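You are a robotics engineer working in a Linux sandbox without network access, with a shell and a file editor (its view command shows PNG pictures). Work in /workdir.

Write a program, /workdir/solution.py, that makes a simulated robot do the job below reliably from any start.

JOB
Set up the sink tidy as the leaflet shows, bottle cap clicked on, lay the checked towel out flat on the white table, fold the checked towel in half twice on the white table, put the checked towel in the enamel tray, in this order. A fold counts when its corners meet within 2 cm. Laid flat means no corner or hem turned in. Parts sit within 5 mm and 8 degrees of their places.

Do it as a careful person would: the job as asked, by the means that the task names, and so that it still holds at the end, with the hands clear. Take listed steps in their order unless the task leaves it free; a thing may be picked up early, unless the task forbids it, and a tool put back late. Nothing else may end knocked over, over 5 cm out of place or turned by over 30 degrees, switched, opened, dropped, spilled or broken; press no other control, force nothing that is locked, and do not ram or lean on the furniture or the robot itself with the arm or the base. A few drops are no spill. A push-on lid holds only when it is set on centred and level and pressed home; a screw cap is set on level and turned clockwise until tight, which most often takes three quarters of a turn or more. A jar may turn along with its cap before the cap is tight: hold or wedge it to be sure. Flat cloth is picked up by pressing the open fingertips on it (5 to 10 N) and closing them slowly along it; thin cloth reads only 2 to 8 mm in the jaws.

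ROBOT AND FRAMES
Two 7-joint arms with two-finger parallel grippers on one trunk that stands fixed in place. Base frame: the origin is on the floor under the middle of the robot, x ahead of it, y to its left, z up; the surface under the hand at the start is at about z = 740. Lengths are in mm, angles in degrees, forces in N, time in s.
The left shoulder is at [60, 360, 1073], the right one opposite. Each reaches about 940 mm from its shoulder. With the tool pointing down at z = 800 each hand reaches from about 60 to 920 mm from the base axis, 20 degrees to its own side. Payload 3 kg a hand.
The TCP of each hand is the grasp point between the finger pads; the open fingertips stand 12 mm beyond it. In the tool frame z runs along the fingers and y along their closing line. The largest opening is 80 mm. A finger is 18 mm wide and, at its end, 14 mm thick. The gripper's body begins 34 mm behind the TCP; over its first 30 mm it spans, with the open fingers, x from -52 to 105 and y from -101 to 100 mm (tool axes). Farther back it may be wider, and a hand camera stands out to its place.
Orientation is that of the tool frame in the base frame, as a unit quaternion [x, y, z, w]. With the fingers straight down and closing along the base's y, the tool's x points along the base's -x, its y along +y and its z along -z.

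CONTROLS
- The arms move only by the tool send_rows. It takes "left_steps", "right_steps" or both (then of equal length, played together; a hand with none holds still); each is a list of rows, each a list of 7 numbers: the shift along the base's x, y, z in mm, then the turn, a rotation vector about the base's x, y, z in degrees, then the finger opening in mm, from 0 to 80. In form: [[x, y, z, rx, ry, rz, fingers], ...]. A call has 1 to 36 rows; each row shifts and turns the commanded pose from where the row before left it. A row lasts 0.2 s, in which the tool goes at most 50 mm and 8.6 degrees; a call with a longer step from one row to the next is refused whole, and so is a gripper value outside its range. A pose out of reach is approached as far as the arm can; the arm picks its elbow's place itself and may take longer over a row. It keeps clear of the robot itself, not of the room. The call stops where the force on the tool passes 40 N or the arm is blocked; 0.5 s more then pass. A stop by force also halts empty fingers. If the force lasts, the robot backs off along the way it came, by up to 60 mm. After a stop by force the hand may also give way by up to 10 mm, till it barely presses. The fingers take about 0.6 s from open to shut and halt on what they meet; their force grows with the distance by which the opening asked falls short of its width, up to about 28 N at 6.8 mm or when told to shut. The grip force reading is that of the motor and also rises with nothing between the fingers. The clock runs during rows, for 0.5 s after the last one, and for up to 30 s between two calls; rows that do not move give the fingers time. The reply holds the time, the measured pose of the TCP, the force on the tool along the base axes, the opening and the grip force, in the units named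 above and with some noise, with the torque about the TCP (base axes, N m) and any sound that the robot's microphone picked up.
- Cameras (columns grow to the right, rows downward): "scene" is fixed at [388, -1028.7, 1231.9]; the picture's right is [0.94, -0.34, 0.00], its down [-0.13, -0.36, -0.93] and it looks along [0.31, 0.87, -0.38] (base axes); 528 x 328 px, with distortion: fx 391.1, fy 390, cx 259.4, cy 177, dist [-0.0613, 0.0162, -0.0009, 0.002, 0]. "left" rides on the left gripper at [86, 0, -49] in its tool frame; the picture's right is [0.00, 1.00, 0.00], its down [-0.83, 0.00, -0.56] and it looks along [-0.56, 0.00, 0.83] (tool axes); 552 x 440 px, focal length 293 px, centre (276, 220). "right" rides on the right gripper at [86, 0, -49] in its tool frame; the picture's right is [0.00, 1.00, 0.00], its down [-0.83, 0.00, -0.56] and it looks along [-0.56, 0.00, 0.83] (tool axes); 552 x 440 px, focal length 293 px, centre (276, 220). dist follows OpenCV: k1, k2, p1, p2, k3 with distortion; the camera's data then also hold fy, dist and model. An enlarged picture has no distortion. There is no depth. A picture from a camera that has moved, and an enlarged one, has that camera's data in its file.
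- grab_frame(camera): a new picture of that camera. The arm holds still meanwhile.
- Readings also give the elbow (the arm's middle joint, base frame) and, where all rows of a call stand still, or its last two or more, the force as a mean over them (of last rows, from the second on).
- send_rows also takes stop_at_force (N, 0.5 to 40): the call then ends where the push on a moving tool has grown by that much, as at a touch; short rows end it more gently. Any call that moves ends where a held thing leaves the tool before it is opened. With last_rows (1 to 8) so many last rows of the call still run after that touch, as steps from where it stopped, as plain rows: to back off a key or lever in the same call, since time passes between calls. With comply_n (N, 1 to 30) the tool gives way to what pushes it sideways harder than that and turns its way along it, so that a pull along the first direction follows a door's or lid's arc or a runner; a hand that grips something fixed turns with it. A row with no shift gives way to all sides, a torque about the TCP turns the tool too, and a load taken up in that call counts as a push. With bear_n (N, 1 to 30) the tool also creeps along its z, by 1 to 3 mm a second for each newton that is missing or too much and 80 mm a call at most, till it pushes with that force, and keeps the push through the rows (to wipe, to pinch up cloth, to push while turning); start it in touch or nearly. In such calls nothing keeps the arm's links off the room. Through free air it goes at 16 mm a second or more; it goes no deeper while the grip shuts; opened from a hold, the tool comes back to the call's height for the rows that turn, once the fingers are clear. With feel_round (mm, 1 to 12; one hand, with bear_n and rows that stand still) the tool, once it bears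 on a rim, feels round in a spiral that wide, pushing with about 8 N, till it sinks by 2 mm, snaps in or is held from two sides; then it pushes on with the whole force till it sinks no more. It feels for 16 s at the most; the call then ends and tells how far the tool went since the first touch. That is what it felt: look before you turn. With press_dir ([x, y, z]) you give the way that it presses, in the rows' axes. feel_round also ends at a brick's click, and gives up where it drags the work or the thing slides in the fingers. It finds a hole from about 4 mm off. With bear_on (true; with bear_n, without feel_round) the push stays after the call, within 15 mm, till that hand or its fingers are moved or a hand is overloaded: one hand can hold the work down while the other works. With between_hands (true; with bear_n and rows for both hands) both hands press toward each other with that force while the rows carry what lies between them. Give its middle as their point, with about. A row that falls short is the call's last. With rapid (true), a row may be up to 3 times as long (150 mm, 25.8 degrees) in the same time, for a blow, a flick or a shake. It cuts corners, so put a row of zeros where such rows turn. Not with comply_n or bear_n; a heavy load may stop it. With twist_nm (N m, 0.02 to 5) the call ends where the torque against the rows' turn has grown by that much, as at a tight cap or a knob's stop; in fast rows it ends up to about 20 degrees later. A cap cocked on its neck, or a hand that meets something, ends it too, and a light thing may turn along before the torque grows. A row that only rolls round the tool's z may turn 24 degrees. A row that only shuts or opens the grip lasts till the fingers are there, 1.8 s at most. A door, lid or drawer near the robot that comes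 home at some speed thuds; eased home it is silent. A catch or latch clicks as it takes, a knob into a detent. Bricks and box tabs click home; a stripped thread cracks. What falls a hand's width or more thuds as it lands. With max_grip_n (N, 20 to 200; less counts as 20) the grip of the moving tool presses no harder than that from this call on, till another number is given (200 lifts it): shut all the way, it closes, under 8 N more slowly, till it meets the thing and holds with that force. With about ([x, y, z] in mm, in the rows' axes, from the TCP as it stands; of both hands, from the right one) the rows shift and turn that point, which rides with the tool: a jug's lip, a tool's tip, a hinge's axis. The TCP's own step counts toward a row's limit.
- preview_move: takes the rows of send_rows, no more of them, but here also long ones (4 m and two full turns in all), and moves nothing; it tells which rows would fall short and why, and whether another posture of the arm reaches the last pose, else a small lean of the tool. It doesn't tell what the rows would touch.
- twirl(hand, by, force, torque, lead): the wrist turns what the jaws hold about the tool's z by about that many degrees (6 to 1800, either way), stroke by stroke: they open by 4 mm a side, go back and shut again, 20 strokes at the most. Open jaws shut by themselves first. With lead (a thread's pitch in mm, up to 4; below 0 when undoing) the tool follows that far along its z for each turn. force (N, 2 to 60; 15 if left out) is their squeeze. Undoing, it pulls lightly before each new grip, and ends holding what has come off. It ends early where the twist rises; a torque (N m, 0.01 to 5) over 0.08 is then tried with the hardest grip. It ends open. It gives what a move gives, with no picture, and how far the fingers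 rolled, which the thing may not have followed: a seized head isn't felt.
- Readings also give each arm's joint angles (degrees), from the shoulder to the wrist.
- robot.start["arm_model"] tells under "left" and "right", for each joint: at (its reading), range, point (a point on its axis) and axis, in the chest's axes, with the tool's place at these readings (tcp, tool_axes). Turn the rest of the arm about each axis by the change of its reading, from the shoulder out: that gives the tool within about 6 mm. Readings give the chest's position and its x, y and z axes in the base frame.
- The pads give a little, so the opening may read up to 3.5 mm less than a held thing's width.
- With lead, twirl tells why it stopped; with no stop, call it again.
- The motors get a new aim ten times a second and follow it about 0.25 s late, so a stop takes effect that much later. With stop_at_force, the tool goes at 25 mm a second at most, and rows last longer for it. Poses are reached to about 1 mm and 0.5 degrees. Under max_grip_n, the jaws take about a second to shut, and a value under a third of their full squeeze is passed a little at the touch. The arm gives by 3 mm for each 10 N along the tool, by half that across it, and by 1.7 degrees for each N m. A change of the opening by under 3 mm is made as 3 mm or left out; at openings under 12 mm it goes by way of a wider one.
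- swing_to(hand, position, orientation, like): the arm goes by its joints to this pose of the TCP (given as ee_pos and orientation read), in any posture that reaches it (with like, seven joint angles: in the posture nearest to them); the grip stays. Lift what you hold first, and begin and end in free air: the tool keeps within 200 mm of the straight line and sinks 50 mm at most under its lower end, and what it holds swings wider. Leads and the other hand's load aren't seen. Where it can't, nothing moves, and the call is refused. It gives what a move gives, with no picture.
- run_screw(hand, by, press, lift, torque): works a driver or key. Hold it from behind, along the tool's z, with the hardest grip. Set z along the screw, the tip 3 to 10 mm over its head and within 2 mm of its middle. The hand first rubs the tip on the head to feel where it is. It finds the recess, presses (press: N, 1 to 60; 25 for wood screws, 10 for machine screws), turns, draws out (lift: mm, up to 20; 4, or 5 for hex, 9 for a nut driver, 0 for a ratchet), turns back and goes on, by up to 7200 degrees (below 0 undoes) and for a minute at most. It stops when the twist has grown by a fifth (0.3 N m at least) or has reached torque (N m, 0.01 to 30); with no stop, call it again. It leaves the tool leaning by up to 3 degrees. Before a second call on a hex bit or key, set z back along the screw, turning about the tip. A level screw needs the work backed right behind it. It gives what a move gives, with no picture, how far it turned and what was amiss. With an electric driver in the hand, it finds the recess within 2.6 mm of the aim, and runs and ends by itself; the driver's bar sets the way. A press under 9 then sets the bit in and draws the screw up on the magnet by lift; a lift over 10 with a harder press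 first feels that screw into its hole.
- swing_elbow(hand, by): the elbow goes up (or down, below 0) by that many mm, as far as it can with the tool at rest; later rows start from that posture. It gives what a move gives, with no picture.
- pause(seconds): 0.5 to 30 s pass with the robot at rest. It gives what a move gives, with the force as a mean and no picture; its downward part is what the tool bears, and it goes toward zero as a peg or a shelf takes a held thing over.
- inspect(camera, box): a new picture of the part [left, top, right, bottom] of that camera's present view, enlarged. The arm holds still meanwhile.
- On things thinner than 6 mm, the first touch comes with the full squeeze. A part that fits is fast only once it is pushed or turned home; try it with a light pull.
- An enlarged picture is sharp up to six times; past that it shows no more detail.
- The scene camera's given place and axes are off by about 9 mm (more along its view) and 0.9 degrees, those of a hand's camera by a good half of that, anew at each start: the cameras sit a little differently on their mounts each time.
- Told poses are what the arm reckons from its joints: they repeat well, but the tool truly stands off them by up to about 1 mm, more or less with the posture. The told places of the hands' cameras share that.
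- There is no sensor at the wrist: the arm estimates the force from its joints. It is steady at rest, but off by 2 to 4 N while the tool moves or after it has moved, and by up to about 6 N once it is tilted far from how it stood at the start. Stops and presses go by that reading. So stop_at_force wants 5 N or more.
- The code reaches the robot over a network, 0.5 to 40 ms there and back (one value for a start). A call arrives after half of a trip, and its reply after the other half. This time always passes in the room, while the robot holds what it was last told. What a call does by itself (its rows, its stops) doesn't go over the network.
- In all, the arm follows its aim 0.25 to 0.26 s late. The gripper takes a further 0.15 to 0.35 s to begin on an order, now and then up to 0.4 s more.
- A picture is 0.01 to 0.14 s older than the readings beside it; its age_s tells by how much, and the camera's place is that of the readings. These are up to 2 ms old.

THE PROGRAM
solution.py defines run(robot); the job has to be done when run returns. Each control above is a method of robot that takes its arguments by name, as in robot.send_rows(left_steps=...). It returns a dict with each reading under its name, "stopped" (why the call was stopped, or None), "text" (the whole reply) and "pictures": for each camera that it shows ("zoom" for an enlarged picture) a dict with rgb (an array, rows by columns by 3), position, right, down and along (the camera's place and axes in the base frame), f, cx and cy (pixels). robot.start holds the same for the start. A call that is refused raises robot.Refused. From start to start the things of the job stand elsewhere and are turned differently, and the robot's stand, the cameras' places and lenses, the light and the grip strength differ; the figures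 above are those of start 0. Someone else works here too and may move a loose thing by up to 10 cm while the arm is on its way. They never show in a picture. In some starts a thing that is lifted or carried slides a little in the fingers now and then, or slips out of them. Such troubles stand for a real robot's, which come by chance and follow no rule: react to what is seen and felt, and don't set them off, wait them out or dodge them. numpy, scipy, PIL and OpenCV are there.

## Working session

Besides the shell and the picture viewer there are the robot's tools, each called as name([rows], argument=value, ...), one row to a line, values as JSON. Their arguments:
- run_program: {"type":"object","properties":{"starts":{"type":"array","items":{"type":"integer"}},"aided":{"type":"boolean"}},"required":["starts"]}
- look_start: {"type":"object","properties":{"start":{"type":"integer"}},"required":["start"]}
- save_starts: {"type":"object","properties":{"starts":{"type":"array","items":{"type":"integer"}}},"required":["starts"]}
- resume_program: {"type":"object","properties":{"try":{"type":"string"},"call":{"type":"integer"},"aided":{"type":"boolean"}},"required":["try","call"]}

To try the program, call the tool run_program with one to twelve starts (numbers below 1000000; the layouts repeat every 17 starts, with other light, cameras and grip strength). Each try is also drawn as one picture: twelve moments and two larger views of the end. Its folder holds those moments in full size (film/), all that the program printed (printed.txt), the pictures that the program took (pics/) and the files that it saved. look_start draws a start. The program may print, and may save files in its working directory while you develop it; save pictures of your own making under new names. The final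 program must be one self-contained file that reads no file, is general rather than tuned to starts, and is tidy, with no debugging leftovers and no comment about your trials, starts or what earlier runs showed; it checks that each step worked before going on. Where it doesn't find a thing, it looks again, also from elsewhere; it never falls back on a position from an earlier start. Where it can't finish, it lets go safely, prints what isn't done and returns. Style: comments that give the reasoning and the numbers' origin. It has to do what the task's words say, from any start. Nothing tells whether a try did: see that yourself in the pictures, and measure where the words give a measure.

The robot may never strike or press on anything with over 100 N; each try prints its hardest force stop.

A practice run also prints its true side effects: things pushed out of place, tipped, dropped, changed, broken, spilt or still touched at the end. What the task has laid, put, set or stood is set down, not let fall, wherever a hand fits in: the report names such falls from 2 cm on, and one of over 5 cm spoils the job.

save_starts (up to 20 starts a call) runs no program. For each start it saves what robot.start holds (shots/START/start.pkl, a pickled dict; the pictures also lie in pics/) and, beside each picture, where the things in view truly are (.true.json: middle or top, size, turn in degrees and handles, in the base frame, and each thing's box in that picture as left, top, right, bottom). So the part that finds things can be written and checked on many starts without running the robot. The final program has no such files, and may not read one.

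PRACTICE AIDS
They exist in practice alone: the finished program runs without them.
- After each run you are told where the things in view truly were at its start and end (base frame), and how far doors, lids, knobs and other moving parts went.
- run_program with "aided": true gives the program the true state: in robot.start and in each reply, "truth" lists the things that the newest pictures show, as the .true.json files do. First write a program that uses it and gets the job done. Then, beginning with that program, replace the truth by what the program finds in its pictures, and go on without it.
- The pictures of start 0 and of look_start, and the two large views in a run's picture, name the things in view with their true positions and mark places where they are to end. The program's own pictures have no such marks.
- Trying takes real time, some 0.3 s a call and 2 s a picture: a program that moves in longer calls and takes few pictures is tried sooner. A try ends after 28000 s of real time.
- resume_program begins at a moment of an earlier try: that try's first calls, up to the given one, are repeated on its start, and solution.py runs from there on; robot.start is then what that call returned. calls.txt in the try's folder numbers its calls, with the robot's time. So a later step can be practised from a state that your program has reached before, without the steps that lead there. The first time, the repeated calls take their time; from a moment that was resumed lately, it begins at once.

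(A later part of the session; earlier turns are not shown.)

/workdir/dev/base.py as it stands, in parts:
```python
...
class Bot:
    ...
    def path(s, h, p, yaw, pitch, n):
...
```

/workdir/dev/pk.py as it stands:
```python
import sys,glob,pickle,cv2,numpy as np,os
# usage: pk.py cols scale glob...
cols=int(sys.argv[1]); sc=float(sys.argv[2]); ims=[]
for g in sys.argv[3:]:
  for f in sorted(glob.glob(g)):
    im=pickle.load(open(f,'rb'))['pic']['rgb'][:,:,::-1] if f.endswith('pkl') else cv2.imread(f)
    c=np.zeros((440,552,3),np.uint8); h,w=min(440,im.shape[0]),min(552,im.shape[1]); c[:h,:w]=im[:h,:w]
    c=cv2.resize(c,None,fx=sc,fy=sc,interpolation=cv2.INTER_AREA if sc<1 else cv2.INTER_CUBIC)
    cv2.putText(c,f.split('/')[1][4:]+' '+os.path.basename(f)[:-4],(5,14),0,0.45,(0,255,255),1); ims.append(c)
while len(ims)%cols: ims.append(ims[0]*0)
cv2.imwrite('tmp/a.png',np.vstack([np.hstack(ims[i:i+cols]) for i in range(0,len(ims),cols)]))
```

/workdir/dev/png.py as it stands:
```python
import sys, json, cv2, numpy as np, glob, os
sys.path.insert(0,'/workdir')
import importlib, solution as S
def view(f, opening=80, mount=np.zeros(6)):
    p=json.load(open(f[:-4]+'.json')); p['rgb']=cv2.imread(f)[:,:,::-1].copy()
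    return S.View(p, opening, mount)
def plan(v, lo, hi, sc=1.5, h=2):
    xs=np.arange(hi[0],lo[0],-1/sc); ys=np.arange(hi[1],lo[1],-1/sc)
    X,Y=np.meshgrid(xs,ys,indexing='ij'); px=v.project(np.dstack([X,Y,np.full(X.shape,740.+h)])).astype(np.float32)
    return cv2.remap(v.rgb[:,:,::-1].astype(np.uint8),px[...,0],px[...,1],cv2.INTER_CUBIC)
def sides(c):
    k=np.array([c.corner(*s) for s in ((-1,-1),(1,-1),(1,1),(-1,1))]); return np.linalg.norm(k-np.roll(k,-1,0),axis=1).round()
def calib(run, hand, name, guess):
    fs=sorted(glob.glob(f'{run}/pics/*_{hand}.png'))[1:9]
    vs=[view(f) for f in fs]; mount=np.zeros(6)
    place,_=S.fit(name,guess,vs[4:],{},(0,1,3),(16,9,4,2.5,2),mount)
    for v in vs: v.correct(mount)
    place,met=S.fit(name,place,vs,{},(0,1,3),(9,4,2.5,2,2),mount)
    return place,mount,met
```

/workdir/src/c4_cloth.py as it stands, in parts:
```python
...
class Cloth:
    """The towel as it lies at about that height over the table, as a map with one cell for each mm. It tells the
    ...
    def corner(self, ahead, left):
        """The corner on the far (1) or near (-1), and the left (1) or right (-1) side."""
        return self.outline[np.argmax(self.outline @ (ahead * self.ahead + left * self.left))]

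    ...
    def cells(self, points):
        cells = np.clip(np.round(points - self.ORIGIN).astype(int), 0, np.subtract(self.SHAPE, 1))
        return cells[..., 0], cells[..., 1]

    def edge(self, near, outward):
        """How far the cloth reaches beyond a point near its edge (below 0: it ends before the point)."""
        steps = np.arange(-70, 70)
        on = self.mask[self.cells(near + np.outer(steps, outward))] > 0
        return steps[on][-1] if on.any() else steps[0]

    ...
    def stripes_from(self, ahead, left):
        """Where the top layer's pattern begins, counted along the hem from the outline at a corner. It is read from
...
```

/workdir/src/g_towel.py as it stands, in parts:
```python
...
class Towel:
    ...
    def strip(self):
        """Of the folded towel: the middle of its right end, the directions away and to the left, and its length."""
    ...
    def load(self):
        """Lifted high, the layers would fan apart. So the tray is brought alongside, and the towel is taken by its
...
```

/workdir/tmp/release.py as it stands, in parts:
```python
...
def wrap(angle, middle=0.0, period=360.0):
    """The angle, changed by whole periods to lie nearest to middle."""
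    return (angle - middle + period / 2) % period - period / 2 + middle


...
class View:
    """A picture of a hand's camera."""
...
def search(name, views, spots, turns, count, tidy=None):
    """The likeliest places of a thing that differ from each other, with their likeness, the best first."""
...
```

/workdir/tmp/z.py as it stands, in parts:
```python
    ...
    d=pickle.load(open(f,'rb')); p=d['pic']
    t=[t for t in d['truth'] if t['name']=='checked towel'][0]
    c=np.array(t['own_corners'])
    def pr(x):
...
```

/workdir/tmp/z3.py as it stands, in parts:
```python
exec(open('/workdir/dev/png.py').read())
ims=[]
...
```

View /workdir/tmp/a.png

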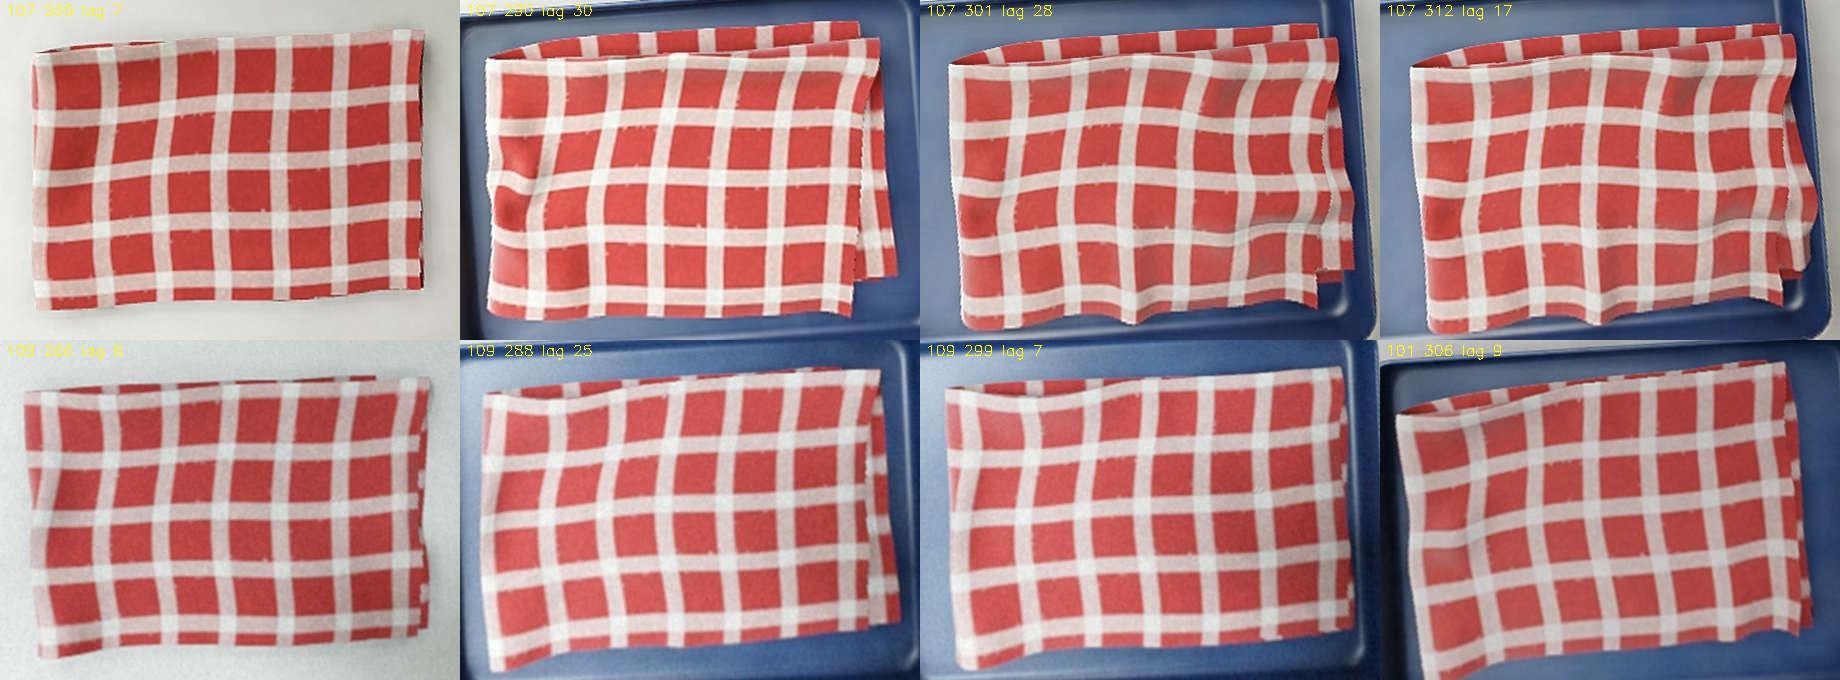

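```bash
cd /workdir; cat > tmp/z4.py <<'EOF'
import glob,pickle,numpy as np,re,ast
for d in sorted(glob.glob('runs/053_*')+glob.glob('runs/065_*')+glob.glob('runs/070_*')):
    out=[]; turn=0
    L=open(d+'/log.txt').read().split('\n')
    for i,l in enumerate(L):
        m=re.match(r'\s+\[\d+\] towel (fold_second|load|even_out) (\[\[.*?\]\])',l)
        if m:
            t=np.array(ast.literal_eval(m.group(2))); 
            mm=re.search(r'\] (-?\d+) \[\[',L[i+1]); a=np.radians(int(mm.group(1))) if mm else 0
            R=np.array([[np.cos(a),np.sin(a)],[np.sin(a),-np.cos(a)]])
            r=(t-t[1])[[0,3,2]]; q=r[:,:2]@R.T
            out.append(f"{m.group(1)[:4]} out"+''.join(f'{v:4.0f}' for v in q[:,1])+' ahd'+''.join(f'{v:4.0f}' for v in q[:,0])+f' z{r[2,2]:3d} s{max(np.linalg.norm(x-y) for x in t for y in t):3.0f}')
        if l.startswith('   tube'): out.append(l.strip())
    if out: print(d[5:8],d[-2:],' | '.join(out))
EOF
python3 tmp/z4.py; head -3 dev/ld.py dev/o1.py dev/o2.py dev/o3.py dev/k1.py dev/p1.py | cut -c1-200
```

```text
053 41 fold out   5  33  12 ahd   4   4   3 z  5 s 34 | tube 16 7.0 | load out   5  33  12 ahd   4   5   3 z  5 s 34 | tube 22 3.8 | load out   5 -28 -60 ahd   4   9  12 z  8 s 66
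053 42 fold out   5  10   6 ahd   1  -0  -1 z  7 s 10 | tube 16 5.6 | load out   4   8  -4 ahd   3   3   3 z  5 s 12
053 43 fold out   5  19  11 ahd   3   2   1 z  8 s 19 | tube 16 5.6 | load out   5  17   2 ahd   3   9  10 z  7 s 20
053 44 fold out   5   4  -1 ahd   3  -0   1 z  7 s  8 | tube 16 6.4 | load out   5   0  -3 ahd   4   1   5 z  9 s 11
053 45 fold out   4  13   5 ahd   2  -4  -8 z  8 s 15 | tube 16 2.2 | load out   2   9   1 ahd   3   1   1 z 10 s 13
053 46 fold out   4  15   2 ahd   2   5   5 z  7 s 16 | tube 16 4.5 | load out   4  16   0 ahd   3   8   7 z  7 s 18
053 50 fold out   7   8   5 ahd   2   1  -2 z 10 s 11 | tube 16 6.7 | load out   8   1  -2 ahd   5   4   4 z 11 s 13
053 51 fold out   5  15  11 ahd   2  -4  -1 z  3 s 16 | tube 16 7.4 | load out   5  16   3 ahd   4  -2  -0 z  5 s 16
053 52 fold out   4  15   3 ahd   2   0  -0 z 11 s 15 | tube 16 7.0 | load out   4  16  -2 ahd   3   5   4 z 11 s 20
065 77 fold out   5  10   5 ahd   2  -1  -0 z  9 s 10 | tube 16 2.0 | load out   5  10  -3 ahd   4   1   3 z  8 s 14
065 78 fold out   4  -0  -4 ahd   2  -1   1 z  8 s 10 | tube 16 8.1 | load out   7   3 -14 ahd   4   1  -2 z  6 s 22 | even out   7   4   1 ahd   4   2   1 z  5 s  8
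065 79 fold out   4   2   4 ahd   2   1   4 z  6 s  8 | tube 16 6.5 | load out   1  -1 -13 ahd   2   2   4 z  9 s 16 | even out   3  -0  -7 ahd   4   4  11 z  6 s 14
065 80 fold out   4  21 -16 ahd   2   2 -14 z  0 s 40 | even out   4  27  17 ahd   2   2 -18 z  0 s 27 | tube 16 6.1 | load out   0  28   3 ahd   2   1 -27 z  0 s 38 | even out   1  30  14 ahd   1   0 -22 z  0 s 30
065 81 fold out   5   4 -10 ahd  -4   0  -0 z  7 s 16 | even out   5   4   1 ahd  -3   0   0 z  6 s  6 | tube 16 3.8 | load out   3   0 -15 ahd  -3   0  -5 z  6 s 18 | even out   3   1  -3 ahd  -3   0  -2 z  5 s  7
065 82 fold out   2  13   5 ahd   1  -5  -6 z  5 s 14 | tube 16 7.3 | load out   3  13  -2 ahd   3   1  -1 z  5 s 15 | even out   3  14   3 ahd   2  -0  -1 z  5 s 15
065 83 fold out   5   7  -9 ahd   2   2   2 z  8 s 16 | even out   6   9   8 ahd   2   1   3 z  7 s 11 | tube 16 2.3 | load out   3   0 -19 ahd   2   2 -10 z  8 s 26 | even out   2   0  -9 ahd   2   2  -9 z 19 s 24
065 84 fold out   5   4  -2 ahd  -0   1   3 z 15 s 15 | tube 16 7.3 | load out   6   4 -21 ahd   2   4  -6 z 13 s 30 | even out   7   4 -18 ahd   2   3  -2 z 10 s 27 | even out   7   2 -17 ahd   2   7   1 z 10 s 25
065 85 fold out   2   4  -2 ahd   2  -2  -5 z  8 s 11 | tube 16 6.6 | load out   3   6  -4 ahd   3   1  -1 z  7 s 10
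065 86 fold out   4  14   6 ahd   2  -4  -5 z 10 s 16 | tube 16 6.6 | load out   4  11  -5 ahd   3  -2  -3 z  7 s 16 | even out   5  11   6 ahd   4  -2   1 z  8 s 12
065 87 fold out   6   6   1 ahd   4   3   5 z  5 s  7 | tube 16 4.7 | load out   7   4   1 ahd   4   4   8 z  5 s  9
065 88 fold out   7   3  -4 ahd   2   1   5 z 10 s 14 | tube 16 0.0 | tube 18 4.3 | tube 21 8.5 | load out   4  -6 -22 ahd   2   4   4 z  3 s 26 | even out   5  -5  -9 ahd   2   3   8 z  5 s 16
070 00 fold out   4   4   0 ahd   2   2   3 z 10 s 10 | tube 16 8.6 | load out   6   5 -19 ahd   3   3  -7 z  6 s 27 | even out   6   6   1 ahd   2   3 -11 z  7 s 15
070 89 fold out   4   5   5 ahd   2  -3   3 z  5 s  8 | tube 16 6.6 | load out   5   1   1 ahd   4  -1   5 z  5 s  7
070 90 fold out   2   2  -3 ahd   1  -3   1 z  5 s  7 | tube 16 9.5 | load out   4   4 -12 ahd   3  -2  -3 z  5 s 18 | even out   4   6  -6 ahd   3   2   2 z  5 s 12
070 91 fold out   4   3  -1 ahd  -3  -4  -2 z  6 s  7 | tube 16 8.5 | load out   2  -4 -19 ahd  -2  -4  -9 z  6 s 22 | even out   2  -3  -2 ahd  -2  -5 -17 z  2 s 17
070 92 fold out   2   9   2 ahd  -2  -2  -5 z  8 s 10 | tube 16 7.8 | tube 18 6.5 | load out   3   9  -4 ahd  -0   1   0 z  7 s 14
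070 93 fold out   5   2   1 ahd   2  -0   6 z  9 s 11 | tube 16 8.6 | load out   6   0   0 ahd   2   1   8 z  7 s 11
070 94 fold out   4  -2 -12 ahd   2  10   8 z  9 s 19 | even out   4  -0   1 ahd   2   8   6 z  8 s 10 | tube 16 7.2 | load out   4  -1   0 ahd   2   8   9 z  8 s 12
070 95 fold out   4   4  -7 ahd   3   2   3 z  7 s 13 | tube 16 4.6 | load out   3   2 -20 ahd   4   3  -4 z  4 s 25 | even out   2   2  -2 ahd   3   2 -14 z  0 s 17
070 96 fold out   4  -2  -4 ahd   3   5   4 z  5 s  9 | tube 16 9.9 | load out   6   1 -11 ahd   4   5   2 z  6 s 18 | even out   6   1   2 ahd   4   6   6 z  5 s  8
070 97 fold out   1   1 -10 ahd   2   5   1 z  6 s 12 | even out   2   2   0 ahd   1   4   3 z  5 s  6 | tube 16 8.0 | load out   1   0 -13 ahd   2   4  -2 z  5 s 15 | even out   1   0  -3 ahd   2   4   2 z  5 s  6
070 98 fold out   4  13   5 ahd  -2  -7  -6 z  5 s 15 | tube 16 6.4 | load out   4  14  -3 ahd  -0  -2  -2 z  5 s 17 | even out   5  15  10 ahd  -0  -3   0 z  5 s 16
==> dev/ld.py <==
# resume harness for loading
def resumed(robot):
    room = Room(robot); rig = room.rig; t = rig.state['time_s']

==> dev/o1.py <==
def shut(rig, hands, wide, way, step=6, lead=1):
    n = int(np.ceil(wide / step))
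    steps = [[*map(float, wide / 2 / n * way * (k <= n)), 0, 0, 0, 0, float(np.clip(wide * (1 - (k - lead) / n), 0, wide))] for k in range(1, n + lead + 4)]

==> dev/o2.py <==
def shut(rig, hands, wide, way, step=6, lead=1):
    n = int(np.ceil(wide / step))
    steps = [[*map(float, wide / 2 / n * way * (k <= n)), 0, 0, 0, 0, float(np.clip(wide * (1 - (k - lead) / n), 0, wide))] for k in range(1, n + lead + 4)]

==> dev/o3.py <==
def carry(rig, t, V):
    t = t[:, :2].astype(float); d, wide = V['d'], V['wide']; h = 'left'
    r, l = (t[0] + t[1]) / 2, (t[2] + t[3]) / 2; v = unit(l - r); u = np.array([v[1], -v[0]]); a = bearing(u); L = (l - r) @ v

==> dev/k1.py <==
def end_spots(c, end, flap): return {h: pose(c.spot_along(c.corner(end, side) - end * flap * c.ahead, side * c.left, 40), 750, c.turn - side * 90) for h, side in SIDES}
def draw_near(rig, c):
    G = end_spots(c, 1, 26)

==> dev/p1.py <==
def trial(rig, h, xy, yaw, opening, press, tag, grip=20, after=None):
    rig.grip[h] = opening
    rig.move({h: pose(xy, 830, yaw)}, {h: pose(xy, 790, yaw), 'step': 13})
```

```bash
cd /workdir && cat > tmp/z5.py <<'EOF'
import glob,pickle,numpy as np,re,ast
for d in sorted(glob.glob('runs/065_*')+glob.glob('runs/070_*')):
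    L=open(d+'/log.txt').read().split('\n'); o=[]
    for i,l in enumerate(L):
        m=re.match(r'\s+\[\d+\] towel (fold_first|fold_second) (\[\[.*?\]\])',l)
        if m:
            t=np.array(ast.literal_eval(m.group(2)))
            if m.group(1)=='fold_first': b=t[1]; o.append(f'len {t[3,1]-t[0,1]},{t[2,1]-t[1,1]}')
            else:
                c=ast.literal_eval(L[i+1][L[i+1].index('[['):])
                o.append(f'botmoved {t[1,1]-b[1]} L3 {t[1,1]-t[3,1]} top {t[1,1]-t[2,1]} outline_y {c[0][1]},{c[1][1]} bot_y {t[1,1]} '+re.search(r'\[\d+\. +\d+\.\]',L[i+1]).group(0))
        if l.startswith('   rel'): o.append(l.strip())
        if l.startswith('   strip'): o.append(l.strip()[:60])
    print(d[5:8],d[-2:],' | '.join(o))
EOF
python3 tmp/z5.py
```

```text
065 77 len 517,519 | strip [465.97616082 -31.67509568] 0.2 514.0038684574807 | rel [8.2, 3.4, 3.4] slack 3 aside 1 opened [[26, 508, 7], [19, 503, 16]] | botmoved 24 L3 10 top 5 outline_y -18,-23 bot_y -10 [178. 266.]
065 78 len 517,516 | strip [590.92396125 -63.85437328] 0.8 516.0477560617529 | rel [5.9, 5.5, 5.9] slack 18 aside 1 opened [[13, 512, 6], [6, 511, 9]] | botmoved 18 L3 0 top -4 outline_y -50,-50 bot_y -50 [187. 258.]
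065 79 len 517,519 | strip [482.01871369 -91.32498662] -0.2 514.0038684574807 | rel [13.7, 3.0, 3.4] slack 3 aside 3 opened [[30, 510, 6], [24, 502, 6]] | botmoved 8 L3 2 top 4 outline_y -90,-115 bot_y -86 [174. 265.]
065 80 len 515,517 | strip [ 482.05218688 -183.97136747] -0.7 516.0346809221904 | rel [5.8, 5.8, 5.8] slack 1 aside -2 opened [[30, 503, 3], [25, 491, 12]] | botmoved 40 L3 21 top -16 outline_y -166,-171 bot_y -147 [193. 276.]
065 81 len 517,515 | strip [ 464.02780296 -182.49130516] -0.3 516.008771854829 | rel [4.4, 4.4, 4.4] slack 2 aside 0 opened [[28, 505, 16], [25, 505, 24]] | botmoved 34 L3 4 top -10 outline_y -150,-156 bot_y -149 [179. 259.]
065 82 len 516,518 | strip [ 483.99019098 -181.83784746] 0.1 516.0009652500659 | rel [14.8, 14.8, 14.8] slack 9 aside 2 opened [[16, 507, 0], [10, 504, 3]] | botmoved 29 L3 13 top 5 outline_y -168,-174 bot_y -156 [182. 270.]
065 83 len 517,517 | strip [ 488.95897082 -182.35276888] 0.4 516.0154140292946 | rel [4.4, 3.9, 3.9] slack 5 aside 1 opened [[23, 507, 0], [19, 502, 25]] | botmoved 32 L3 7 top -9 outline_y -158,-152 bot_y -151 [183. 265.]
065 84 len 516,517 | strip [ 470.88284218 -154.53884804] 1.0 517.0783306231272 | rel [6.5, 4.6, 4.6] slack 15 aside 0 opened [[10, 500, 3], [5, 509, 17]] | botmoved 19 L3 4 top -2 outline_y -141,-137 bot_y -138 [184. 256.]
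065 85 len 514,519 | strip [469.9686097  -13.67698464] 0.2 516.0038461396223 | rel [16.3, 6.1, 6.1] slack 4 aside 1 opened [[23, 506, -2], [20, 503, 7]] | botmoved 31 L3 4 top -2 outline_y 6,8 bot_y 13 [183. 262.]
065 86 len 516,518 | strip [ 538.97998934 -171.67445861] 0.2 514.0038759544351 | rel [16.7, 16.5, 16.7] slack 8 aside 2 opened [[11, 504, 0], [5, 500, 4]] | botmoved 25 L3 14 top 6 outline_y -163,-161 bot_y -151 [178. 264.]
065 87 len 516,517 | strip [534.95811482   9.65994311] 0.5 510.01571684968627 | rel [8.3, 3.2, 3.2] slack 5 aside 1 opened [[24, 508, 14], [20, 501, 11]] | botmoved 14 L3 6 top 1 outline_y 18,28 bot_y 20 [174. 251.]
065 88 len 517,516 | strip [534.01333153  -2.1618624 ] -0.1 513.0009633902428 | rel [14.1, 3.8, 3.8] slack 4 aside 3 opened [[14, 481, -3], [15, 494, 14]] | botmoved 6 L3 3 top -4 outline_y -1,14 bot_y 2 [177. 256.]
070 00 len 515,517 | strip [ 487.95813496 -181.51457592] 0.3 514.0086704478067 | rel [6.1, 5.8, 5.8] slack 19 aside 1 opened [[13, 511, 0], [11, 508, 5]] | botmoved 18 L3 4 top 0 outline_y -171,-169 bot_y -167 [182. 256.]
070 89 len 517,518 | strip [ 535.97542566 -173.51358875] 0.3 516.0086871858424 | rel [5.1, 4.7, 4.7] slack 15 aside -1 opened [[32, 508, 30], [17, 506, 28]] | botmoved 22 L3 5 top 5 outline_y -157,-158 bot_y -154 [189. 256.]
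070 90 len 516,517 | strip [ 465.04450404 -182.81415   ] -0.6 515.0242242375837 | rel [4.4, 4.2, 4.2] slack 2 aside -2 opened [[40, 489, 42], [27, 492, 45]] | botmoved 35 L3 2 top -3 outline_y -150,-152 bot_y -151 [179. 257.]
070 91 len 518,517 | strip [ 464.01340812 -163.16280354] -0.1 517.0009689913381 | rel [7.9, 3.6, 3.7] slack 3 aside 2 opened [[41, 504, 21], [21, 500, 29]] | botmoved 34 L3 3 top -1 outline_y -132,-134 bot_y -130 [182. 257.]
070 92 len 516,517 | strip [ 484.95206951 -162.51177137] 0.3 516.0087208565375 | rel [5.7, 3.1, 3.4] slack 4 aside 0 opened [[23, 504, 28], [16, 503, 26]] | botmoved 36 L3 9 top 2 outline_y -138,-147 bot_y -129 [181. 267.]
070 93 len 517,518 | strip [538.99017171  49.16246616] 0.1 515.0009671170839 | rel [13.7, 3.8, 4.6] slack 3 aside 2 opened [[19, 479, 4], [18, 495, 24]] | botmoved 30 L3 2 top 1 outline_y 76,71 bot_y 78 [168. 259.]
070 94 len 516,518 | strip [469.99210594 -21.83753196] 0.1 515.0009671170837 | rel [7.5, 6.3, 6.3] slack 3 aside 1 opened [[23, 502, 5], [24, 504, 27]] | botmoved 34 L3 -2 top -12 outline_y 9,18 bot_y 9 [187. 261.]
070 95 len 516,517 | strip [585.01103718 -64.32686848] -0.2 517.0038910358559 | rel [5.0, 4.1, 4.1] slack 4 aside 1 opened [[25, 507, 11], [26, 504, 15]] | botmoved 36 L3 4 top -7 outline_y -34,-38 bot_y -29 [184. 263.]
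070 96 len 517,518 | strip [491.86515128 -24.53617105] 1.0 515.0784824035973 | rel [8.6, 5.8, 5.8] slack 15 aside 0 opened [[14, 513, 0], [15, 500, 47]] | botmoved 23 L3 -2 top -4 outline_y -9,-6 bot_y -7 [184. 256.]
070 97 len 517,519 | strip [ 489.91069576 -181.85891205] 0.8 513.0475706184819 | rel [8.5, 3.2, 3.2] slack 1 aside -1 opened [[22, 503, 15], [19, 493, 20]] | botmoved 35 L3 1 top -10 outline_y -152,-148 bot_y -152 [183. 257.]
070 98 len 517,517 | strip [ 466.95066442 -182.34523153] 0.4 515.0155943048904 | rel [15.1, 14.2, 14.5] slack 9 aside 1 opened [[12, 491, 1], [5, 496, 8]] | botmoved 27 L3 13 top 5 outline_y -169,-175 bot_y -158 [181. 268.]
070 99 
```

```bash
cd /workdir && sed -i "s#glob.glob('runs/065_\*')+glob.glob('runs/070_\*')#glob.glob('runs/04[0-9]_*')+glob.glob('runs/05[0-9]_*')#; s#for d in sorted(\(.*\)):#for d in [d for d in sorted(\1) if __import__('os').path.exists(d+'/log.txt')]:#" tmp/z5.py && python3 tmp/z5.py | grep rel | sed 's/strip [^|]*|//; s/len [^|]*|//' | cut -c1-170; grep -n "crimp" runs/053_start41/solution.py runs/055_start75/solution.py | head; grep -n "last = " runs/053_start41/solution.py runs/055_start75/solution.py
```

```text
053 41   rel [15.0, 7.7, 7.3] slack 5 aside 3 opened [[7, 54, 8], [4, 46, 11]] | botmoved 22 L3 33 top 12 outline_y -175,-162 bot_y -146 [177. 272.]
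053 42   rel [3.2, 3.2, 3.2] slack 2 aside 2 opened [[12, 55, 15], [4, -9, 12]] | botmoved 29 L3 10 top 6 outline_y 49,39 bot_y 56 [179. 269.]
053 43   rel [6.9, 6.3, 6.3] slack 20 aside 1 opened [[6, -11, 12], [4, -19, 6]] | botmoved 16 L3 19 top 11 outline_y -26,-24 bot_y -10 [170. 261.]
053 44   rel [5.2, 4.8, 5.2] slack 15 aside 1 opened [[1, 6, 7], [-1, -4, 6]] | botmoved 22 L3 4 top -1 outline_y -45,-44 bot_y -44 [181. 257.]
053 45   rel [15.4, 15.4, 15.4] slack 9 aside 3 opened [[4, 53, 7], [-1, 42, 20]] | botmoved 34 L3 13 top 5 outline_y -64,-75 bot_y -51 [182. 262.]
053 46   rel [4.5, 3.8, 3.8] slack 6 aside -0 opened [[7, 7, 16], [7, -15, 4]] | botmoved 38 L3 15 top 2 outline_y -160,-156 bot_y -147 [171. 264.]
053 50   rel [3.4, 3.4, 3.6] slack 3 aside 3 opened [[4, 53, 14], [2, -7, 9]] | botmoved 28 L3 8 top 5 outline_y -133,-141 bot_y -127 [187. 264.]
053 51   rel [14.0, 14.0, 14.0] slack 10 aside 3 opened [[6, 50, 13], [0, 41, 22]] | botmoved 36 L3 15 top 11 outline_y 10,-7 bot_y 23 [178. 269.]
053 52   rel [7.0, 3.2, 3.2] slack 6 aside 0 opened [[5, 7, 17], [4, -8, 22]] | botmoved 31 L3 15 top 3 outline_y -155,-156 bot_y -144 [182. 262.]
055 66   rel [6.6, 3.1, 3.5] slack 7 aside 1 opened [[3, 5, 6], [0, -13, 5]] | botmoved 31 L3 12 top -4 outline_y -164,-159 bot_y -154 [181. 260.]
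055 67   rel [3.4, 3.4, 3.4] slack 6 aside 0 opened [[2, 9, 17], [0, -14, 6]] | botmoved 36 L3 11 top -4 outline_y -129,-133 bot_y -118 [184. 265.]
055 68   rel [14.0, 3.2, 3.6] slack 4 aside 2 opened [[3, 66, 12], [2, 42, 32]] | botmoved 22 L3 1 top 3 outline_y -5,-2 bot_y -2 [183. 256.]
055 69   rel [3.1, 3.1, 3.1] slack 2 aside 2 opened [[10, 61, 10], [6, 23, 35]] | botmoved 41 L3 8 top 1 outline_y -144,-150 bot_y -138 [170. 263.]
055 70   rel [13.0, 7.3, 7.3] slack 5 aside 1 opened [[21, 77, 7], [6, 41, 33]] | botmoved 32 L3 2 top 0 outline_y 40,37 bot_y 38 [182. 251.]
055 71   rel [10.7, 4.1, 4.1] slack 5 aside 1 opened [[5, 10, 12], [2, -6, 4]] | botmoved 33 L3 5 top -6 outline_y 22,24 bot_y 27 [178. 260.]
055 72   rel [13.2, 3.2, 3.2] slack 3 aside -1 opened [[11, 60, 14], [8, 17, 32]] | botmoved 28 L3 6 top 6 outline_y -154,-163 bot_y -150 [186. 264.]
055 73   rel [13.3, 3.1, 3.1] slack 5 aside 0 opened [[7, 59, 12], [1, 19, 33]] | botmoved 29 L3 7 top 7 outline_y -161,-175 bot_y -155 [181. 266.]
055 74   rel [5.8, 5.5, 5.5] slack 3 aside 3 opened [[21, 60, 8], [8, 38, 28]] | botmoved 40 L3 11 top 5 outline_y -123,-132 bot_y -114 [179. 266.]
055 75   rel [13.7, 3.1, 3.1] slack 5 aside 5 opened [[12, 78, 11], [5, 55, 25]] | botmoved 22 L3 2 top -1 outline_y -142,-142 bot_y -141 [181. 252.]
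055 76   rel [7.1, 6.5, 6.5] slack 2 aside -2 opened [[3, 20, 17], [3, 4, 8]] | botmoved 35 L3 -3 top -12 outline_y 79,88 bot_y 83 [186. 260.]
runs/053_start41/solution.py:1573:        # A thick pinch is a loose roll, which opens to its full length. A thinner one is crimped, and stays shorter.
runs/055_start75/solution.py:1671:        # A thick pinch is a loose roll, which opens to its full length. A thinner one is crimped, and stays shorter.
runs/055_start75/solution.py:1672:        crimp = 4 if rig.width('left') < 11 else -3
runs/055_start75/solution.py:1679:        last = moved + flap - (draw - moved) + 1 - crimp
runs/053_start41/solution.py:1046:        first, last = np.unravel_index(np.where(alike, merit, -np.inf).argmax(), merit.shape)
runs/053_start41/solution.py:1143:        first, last = self.plan(name)
runs/053_start41/solution.py:1566:        last = moved + flap - (draw - moved) + 1
runs/055_start75/solution.py:1125:        first, last = np.unravel_index(np.where(alike, merit, -np.inf).argmax(), merit.shape)
runs/055_start75/solution.py:1217:        first, last = self.plan(name)
runs/055_start75/solution.py:1679:        last = moved + flap - (draw - moved) + 1 - crimp
```

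```bash
cd /workdir && cat > tmp/z6.py <<'EOF'
import glob,pickle,numpy as np,re,ast
exec(open('/workdir/dev/png.py').read())
def pview(f): return S.View(pickle.load(open(f,'rb'))['pic'],80,np.zeros(6))
def phase(c, ahead, left, along_hem):
    """pattern phase from outline, across the hem"""
    outward = ahead*c.ahead
    lanes = c.corner(ahead,left) - np.outer(np.arange(25,65), left*c.left)
    lanes = lanes + np.median([c.edge(l,outward) for l in lanes])*outward
    steps = 25+np.arange(43)
    wave = c.redness[c.cells(lanes[:,None]-np.outer(steps,outward))].mean(axis=0)
    depth=np.median([c.edge(l-178*outward,-outward) for l in lanes])+178
    return np.angle(wave@np.exp(2j*np.pi*steps/43))/(2*np.pi)*43, depth
for d in sorted(glob.glob('runs/065_*')+glob.glob('runs/070_*')):
    fs=sorted(glob.glob(d+'/*.pkl')); i=[k for k,f in enumerate(fs) if 'fold_first' in f]
    if not i: continue
    c0=S.Cloth(pview(fs[i[-1]-1]),2.4); st=c0.stripes_from(1,1); ph0,_=phase(c0,1,1,0); intray=False
    for f in fs[i[-1]:]:
        if not any(k in f for k in ('fold_second','load','even_out')): continue
        P=pickle.load(open(f,'rb')); intray|='load' in f
        t=[x for x in P['truth'] if x['name']=='checked towel']
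        if not t: continue
        c=S.Cloth(pview(f),11.5 if intray else 6.6)
        if not c.area or not c.whole or c.size[1]>330: continue
        t=np.array(t[0]['own_corners']); r=(t-t[1])[[1,0,3,2]]; out=-r[:,:2]@c.left; ahd=r[:,:2]@c.ahead
        lag=S.wrap(c.stripes_from(-1,-1)-st+1,19,41); ph,dep=phase(c,-1,-1,0)
        print(d[-2:],os.path.basename(f)[4:9].ljust(5),f'lag {lag:4.0f} true {out.max()-out[3]:4.0f} | in {S.wrap(ph-ph0,8,43):4.0f} true {ahd[3]-ahd.min():3.0f} | depth {dep:4.0f} top-bottom ahd {ahd[3]:4.0f} L3 {ahd[2]:3.0f} z {r[3,2]:3.0f}')
EOF
python3 tmp/z6.py
```

```text
77 fold_ lag    5 true    5 | in    1 true   1 | depth  172 top-bottom ahd   -0 L3  -1 z   9
77 load. lag   13 true   13 | in    2 true   3 | depth  162 top-bottom ahd    3 L3   1 z   8
78 fold_ lag    6 true    8 | in    4 true   2 | depth  167 top-bottom ahd    1 L3  -1 z   8
78 load. lag   18 true   21 | in    4 true   0 | depth  177 top-bottom ahd   -2 L3   1 z   6
78 even_ lag    3 true    6 | in    2 true   1 | depth  178 top-bottom ahd    1 L3   2 z   5
79 fold_ lag    1 true    0 | in    1 true   4 | depth  153 top-bottom ahd    4 L3   1 z   6
79 load. lag   13 true   14 | in    5 true   4 | depth  161 top-bottom ahd    4 L3   2 z   9
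79 even_ lag    8 true   10 | in   -9 true  11 | depth  149 top-bottom ahd   11 L3   4 z   6
80 fold_ lag   32 true   36 | in   -3 true   0 | depth  192 top-bottom ahd  -15 L3   3 z   0
80 even_ lag    6 true   10 | in   -5 true   0 | depth  197 top-bottom ahd  -18 L3   2 z   0
80 load. lag   18 true   25 | in   -6 true   0 | depth  202 top-bottom ahd  -27 L3   1 z   0
80 even_ lag    9 true   16 | in   21 true   0 | depth  189 top-bottom ahd  -22 L3   0 z   0
81 fold_ lag   14 true   15 | in    5 true   4 | depth  169 top-bottom ahd   -0 L3   0 z   7
81 even_ lag    3 true    4 | in    3 true   3 | depth  168 top-bottom ahd    0 L3   0 z   6
81 load. lag   17 true   18 | in    4 true   0 | depth  178 top-bottom ahd   -5 L3   0 z   6
81 even_ lag    6 true    6 | in    2 true   0 | depth  176 top-bottom ahd   -2 L3   0 z   5
82 fold_ lag    7 true    8 | in    2 true   0 | depth  184 top-bottom ahd   -6 L3  -5 z   5
82 load. lag   18 true   15 | in    3 true   0 | depth  182 top-bottom ahd   -1 L3   1 z   5
82 even_ lag   10 true   11 | in    2 true   0 | depth  185 top-bottom ahd   -1 L3  -0 z   5
83 fold_ lag   20 true   16 | in    3 true   2 | depth  175 top-bottom ahd    2 L3   2 z   8
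83 even_ lag    4 true    1 | in    3 true   3 | depth  168 top-bottom ahd    3 L3   1 z   7
83 load. lag   22 true   22 | in    2 true   0 | depth  188 top-bottom ahd  -10 L3   2 z   8
83 even_ lag    5 true   11 | in    0 true   0 | depth  191 top-bottom ahd   -9 L3   2 z  19
84 fold_ lag    6 true    7 | in    2 true   3 | depth  164 top-bottom ahd    3 L3   1 z  15
84 load. lag   25 true   27 | in    1 true   0 | depth  179 top-bottom ahd   -6 L3   4 z  13
84 even_ lag   20 true   25 | in   29 true   0 | depth  176 top-bottom ahd   -2 L3   3 z  10
84 even_ lag   17 true   24 | in   20 true   1 | depth  174 top-bottom ahd    1 L3   7 z  10
85 fold_ lag    7 true    6 | in    2 true   0 | depth  178 top-bottom ahd   -5 L3  -2 z   8
85 load. lag   11 true   10 | in    3 true   0 | depth  175 top-bottom ahd   -1 L3   1 z   7
86 fold_ lag    6 true    8 | in    0 true   0 | depth  176 top-bottom ahd   -5 L3  -4 z  10
86 load. lag   16 true   16 | in    2 true   0 | depth  177 top-bottom ahd   -3 L3  -2 z   7
86 even_ lag    5 true    5 | in    1 true   3 | depth  178 top-bottom ahd    1 L3  -2 z   8
87 fold_ lag    5 true    5 | in    2 true   5 | depth  162 top-bottom ahd    5 L3   3 z   5
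87 load. lag    4 true    5 | in    5 true   8 | depth  162 top-bottom ahd    8 L3   4 z   5
88 fold_ lag    6 true   11 | in    9 true   5 | depth  166 top-bottom ahd    5 L3   1 z  10
88 load. lag   27 true   26 | in    9 true   4 | depth  169 top-bottom ahd    4 L3   4 z   3
88 even_ lag   13 true   14 | in   10 true   8 | depth  168 top-bottom ahd    8 L3   3 z   5
00 fold_ lag    7 true    4 | in    3 true   3 | depth  167 top-bottom ahd    3 L3   2 z  10
00 load. lag   26 true   25 | in    4 true   0 | depth  184 top-bottom ahd   -6 L3   3 z   6
00 even_ lag    6 true    5 | in    2 true   0 | depth  189 top-bottom ahd  -11 L3   3 z   7
89 fold_ lag   -0 true    0 | in    3 true   6 | depth  174 top-bottom ahd    3 L3  -3 z   5
89 load. lag    1 true    4 | in    5 true   6 | depth  165 top-bottom ahd    5 L3  -1 z   5
90 fold_ lag    8 true    5 | in    2 true   4 | depth  178 top-bottom ahd    1 L3  -3 z   5
90 load. lag   19 true   16 | in    2 true   0 | depth  180 top-bottom ahd   -3 L3  -2 z   5
90 even_ lag   16 true   12 | in   -9 true   2 | depth  180 top-bottom ahd    2 L3   2 z   5
91 fold_ lag    5 true    5 | in    5 true   2 | depth  168 top-bottom ahd   -2 L3  -4 z   6
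91 load. lag   20 true   21 | in    3 true   0 | depth  179 top-bottom ahd   -9 L3  -4 z   6
91 even_ lag    4 true    4 | in   -2 true   0 | depth  185 top-bottom ahd  -17 L3  -5 z   2
92 fold_ lag    7 true    7 | in   -0 true   0 | depth  179 top-bottom ahd   -5 L3  -2 z   8
92 load. lag   13 true   13 | in    2 true   0 | depth  167 top-bottom ahd    0 L3   1 z   7
93 fold_ lag    3 true    4 | in    4 true   6 | depth  156 top-bottom ahd    6 L3  -0 z   9
93 load. lag    8 true    6 | in    6 true   8 | depth  160 top-bottom ahd    8 L3   1 z   7
94 fold_ lag   19 true   16 | in    6 true   8 | depth  165 top-bottom ahd    8 L3  10 z   9
94 even_ lag    4 true    3 | in    2 true   6 | depth  162 top-bottom ahd    6 L3   8 z   8
94 load. lag    3 true    4 | in    2 true   9 | depth  162 top-bottom ahd    9 L3   8 z   8
95 fold_ lag   14 true   11 | in    1 true   3 | depth  169 top-bottom ahd    3 L3   2 z   7
95 load. lag   23 true   23 | in    3 true   0 | depth  185 top-bottom ahd   -4 L3   3 z   4
95 even_ lag    4 true    4 | in   -1 true   0 | depth  193 top-bottom ahd  -14 L3   2 z   0
96 fold_ lag    9 true    8 | in    3 true   4 | depth  175 top-bottom ahd    4 L3   5 z   5
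96 load. lag   18 true   17 | in    1 true   2 | depth  171 top-bottom ahd    2 L3   5 z   6
96 even_ lag    4 true    4 | in    1 true   6 | depth  173 top-bottom ahd    6 L3   6 z   5
97 fold_ lag   13 true   11 | in    2 true   1 | depth  165 top-bottom ahd    1 L3   5 z   6
97 even_ lag    1 true    2 | in    0 true   3 | depth  164 top-bottom ahd    3 L3   4 z   5
97 load. lag   15 true   14 | in    3 true   0 | depth  178 top-bottom ahd   -2 L3   4 z   5
97 even_ lag    4 true    4 | in    0 true   2 | depth  176 top-bottom ahd    2 L3   4 z   5
98 fold_ lag    5 true    8 | in    3 true   1 | depth  183 top-bottom ahd   -6 L3  -8 z   5
98 load. lag   16 true   17 | in    4 true   0 | depth  182 top-bottom ahd   -2 L3  -2 z   5
98 even_ lag    4 true    5 | in    5 true   3 | depth  182 top-bottom ahd    0 L3  -3 z   5
```

```bash
cd /workdir && ls runs/065_start83/*.pkl | tail -8; python3 dev/pk.py 4 0.85 runs/071_start101/pics/{284,306,308,315}_left.png $(ls runs/065_start83/*.pkl | tail -5 | head -4)
```

```text
runs/065_start83/054_even_out.pkl
runs/065_start83/055_seen.pkl
runs/065_start83/056_seen.pkl
runs/065_start83/057_load.pkl
runs/065_start83/058_even_out.pkl
runs/065_start83/059_seen.pkl
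runs/065_start83/060_seen.pkl
runs/065_start83/061_put_in_tray.pkl
```

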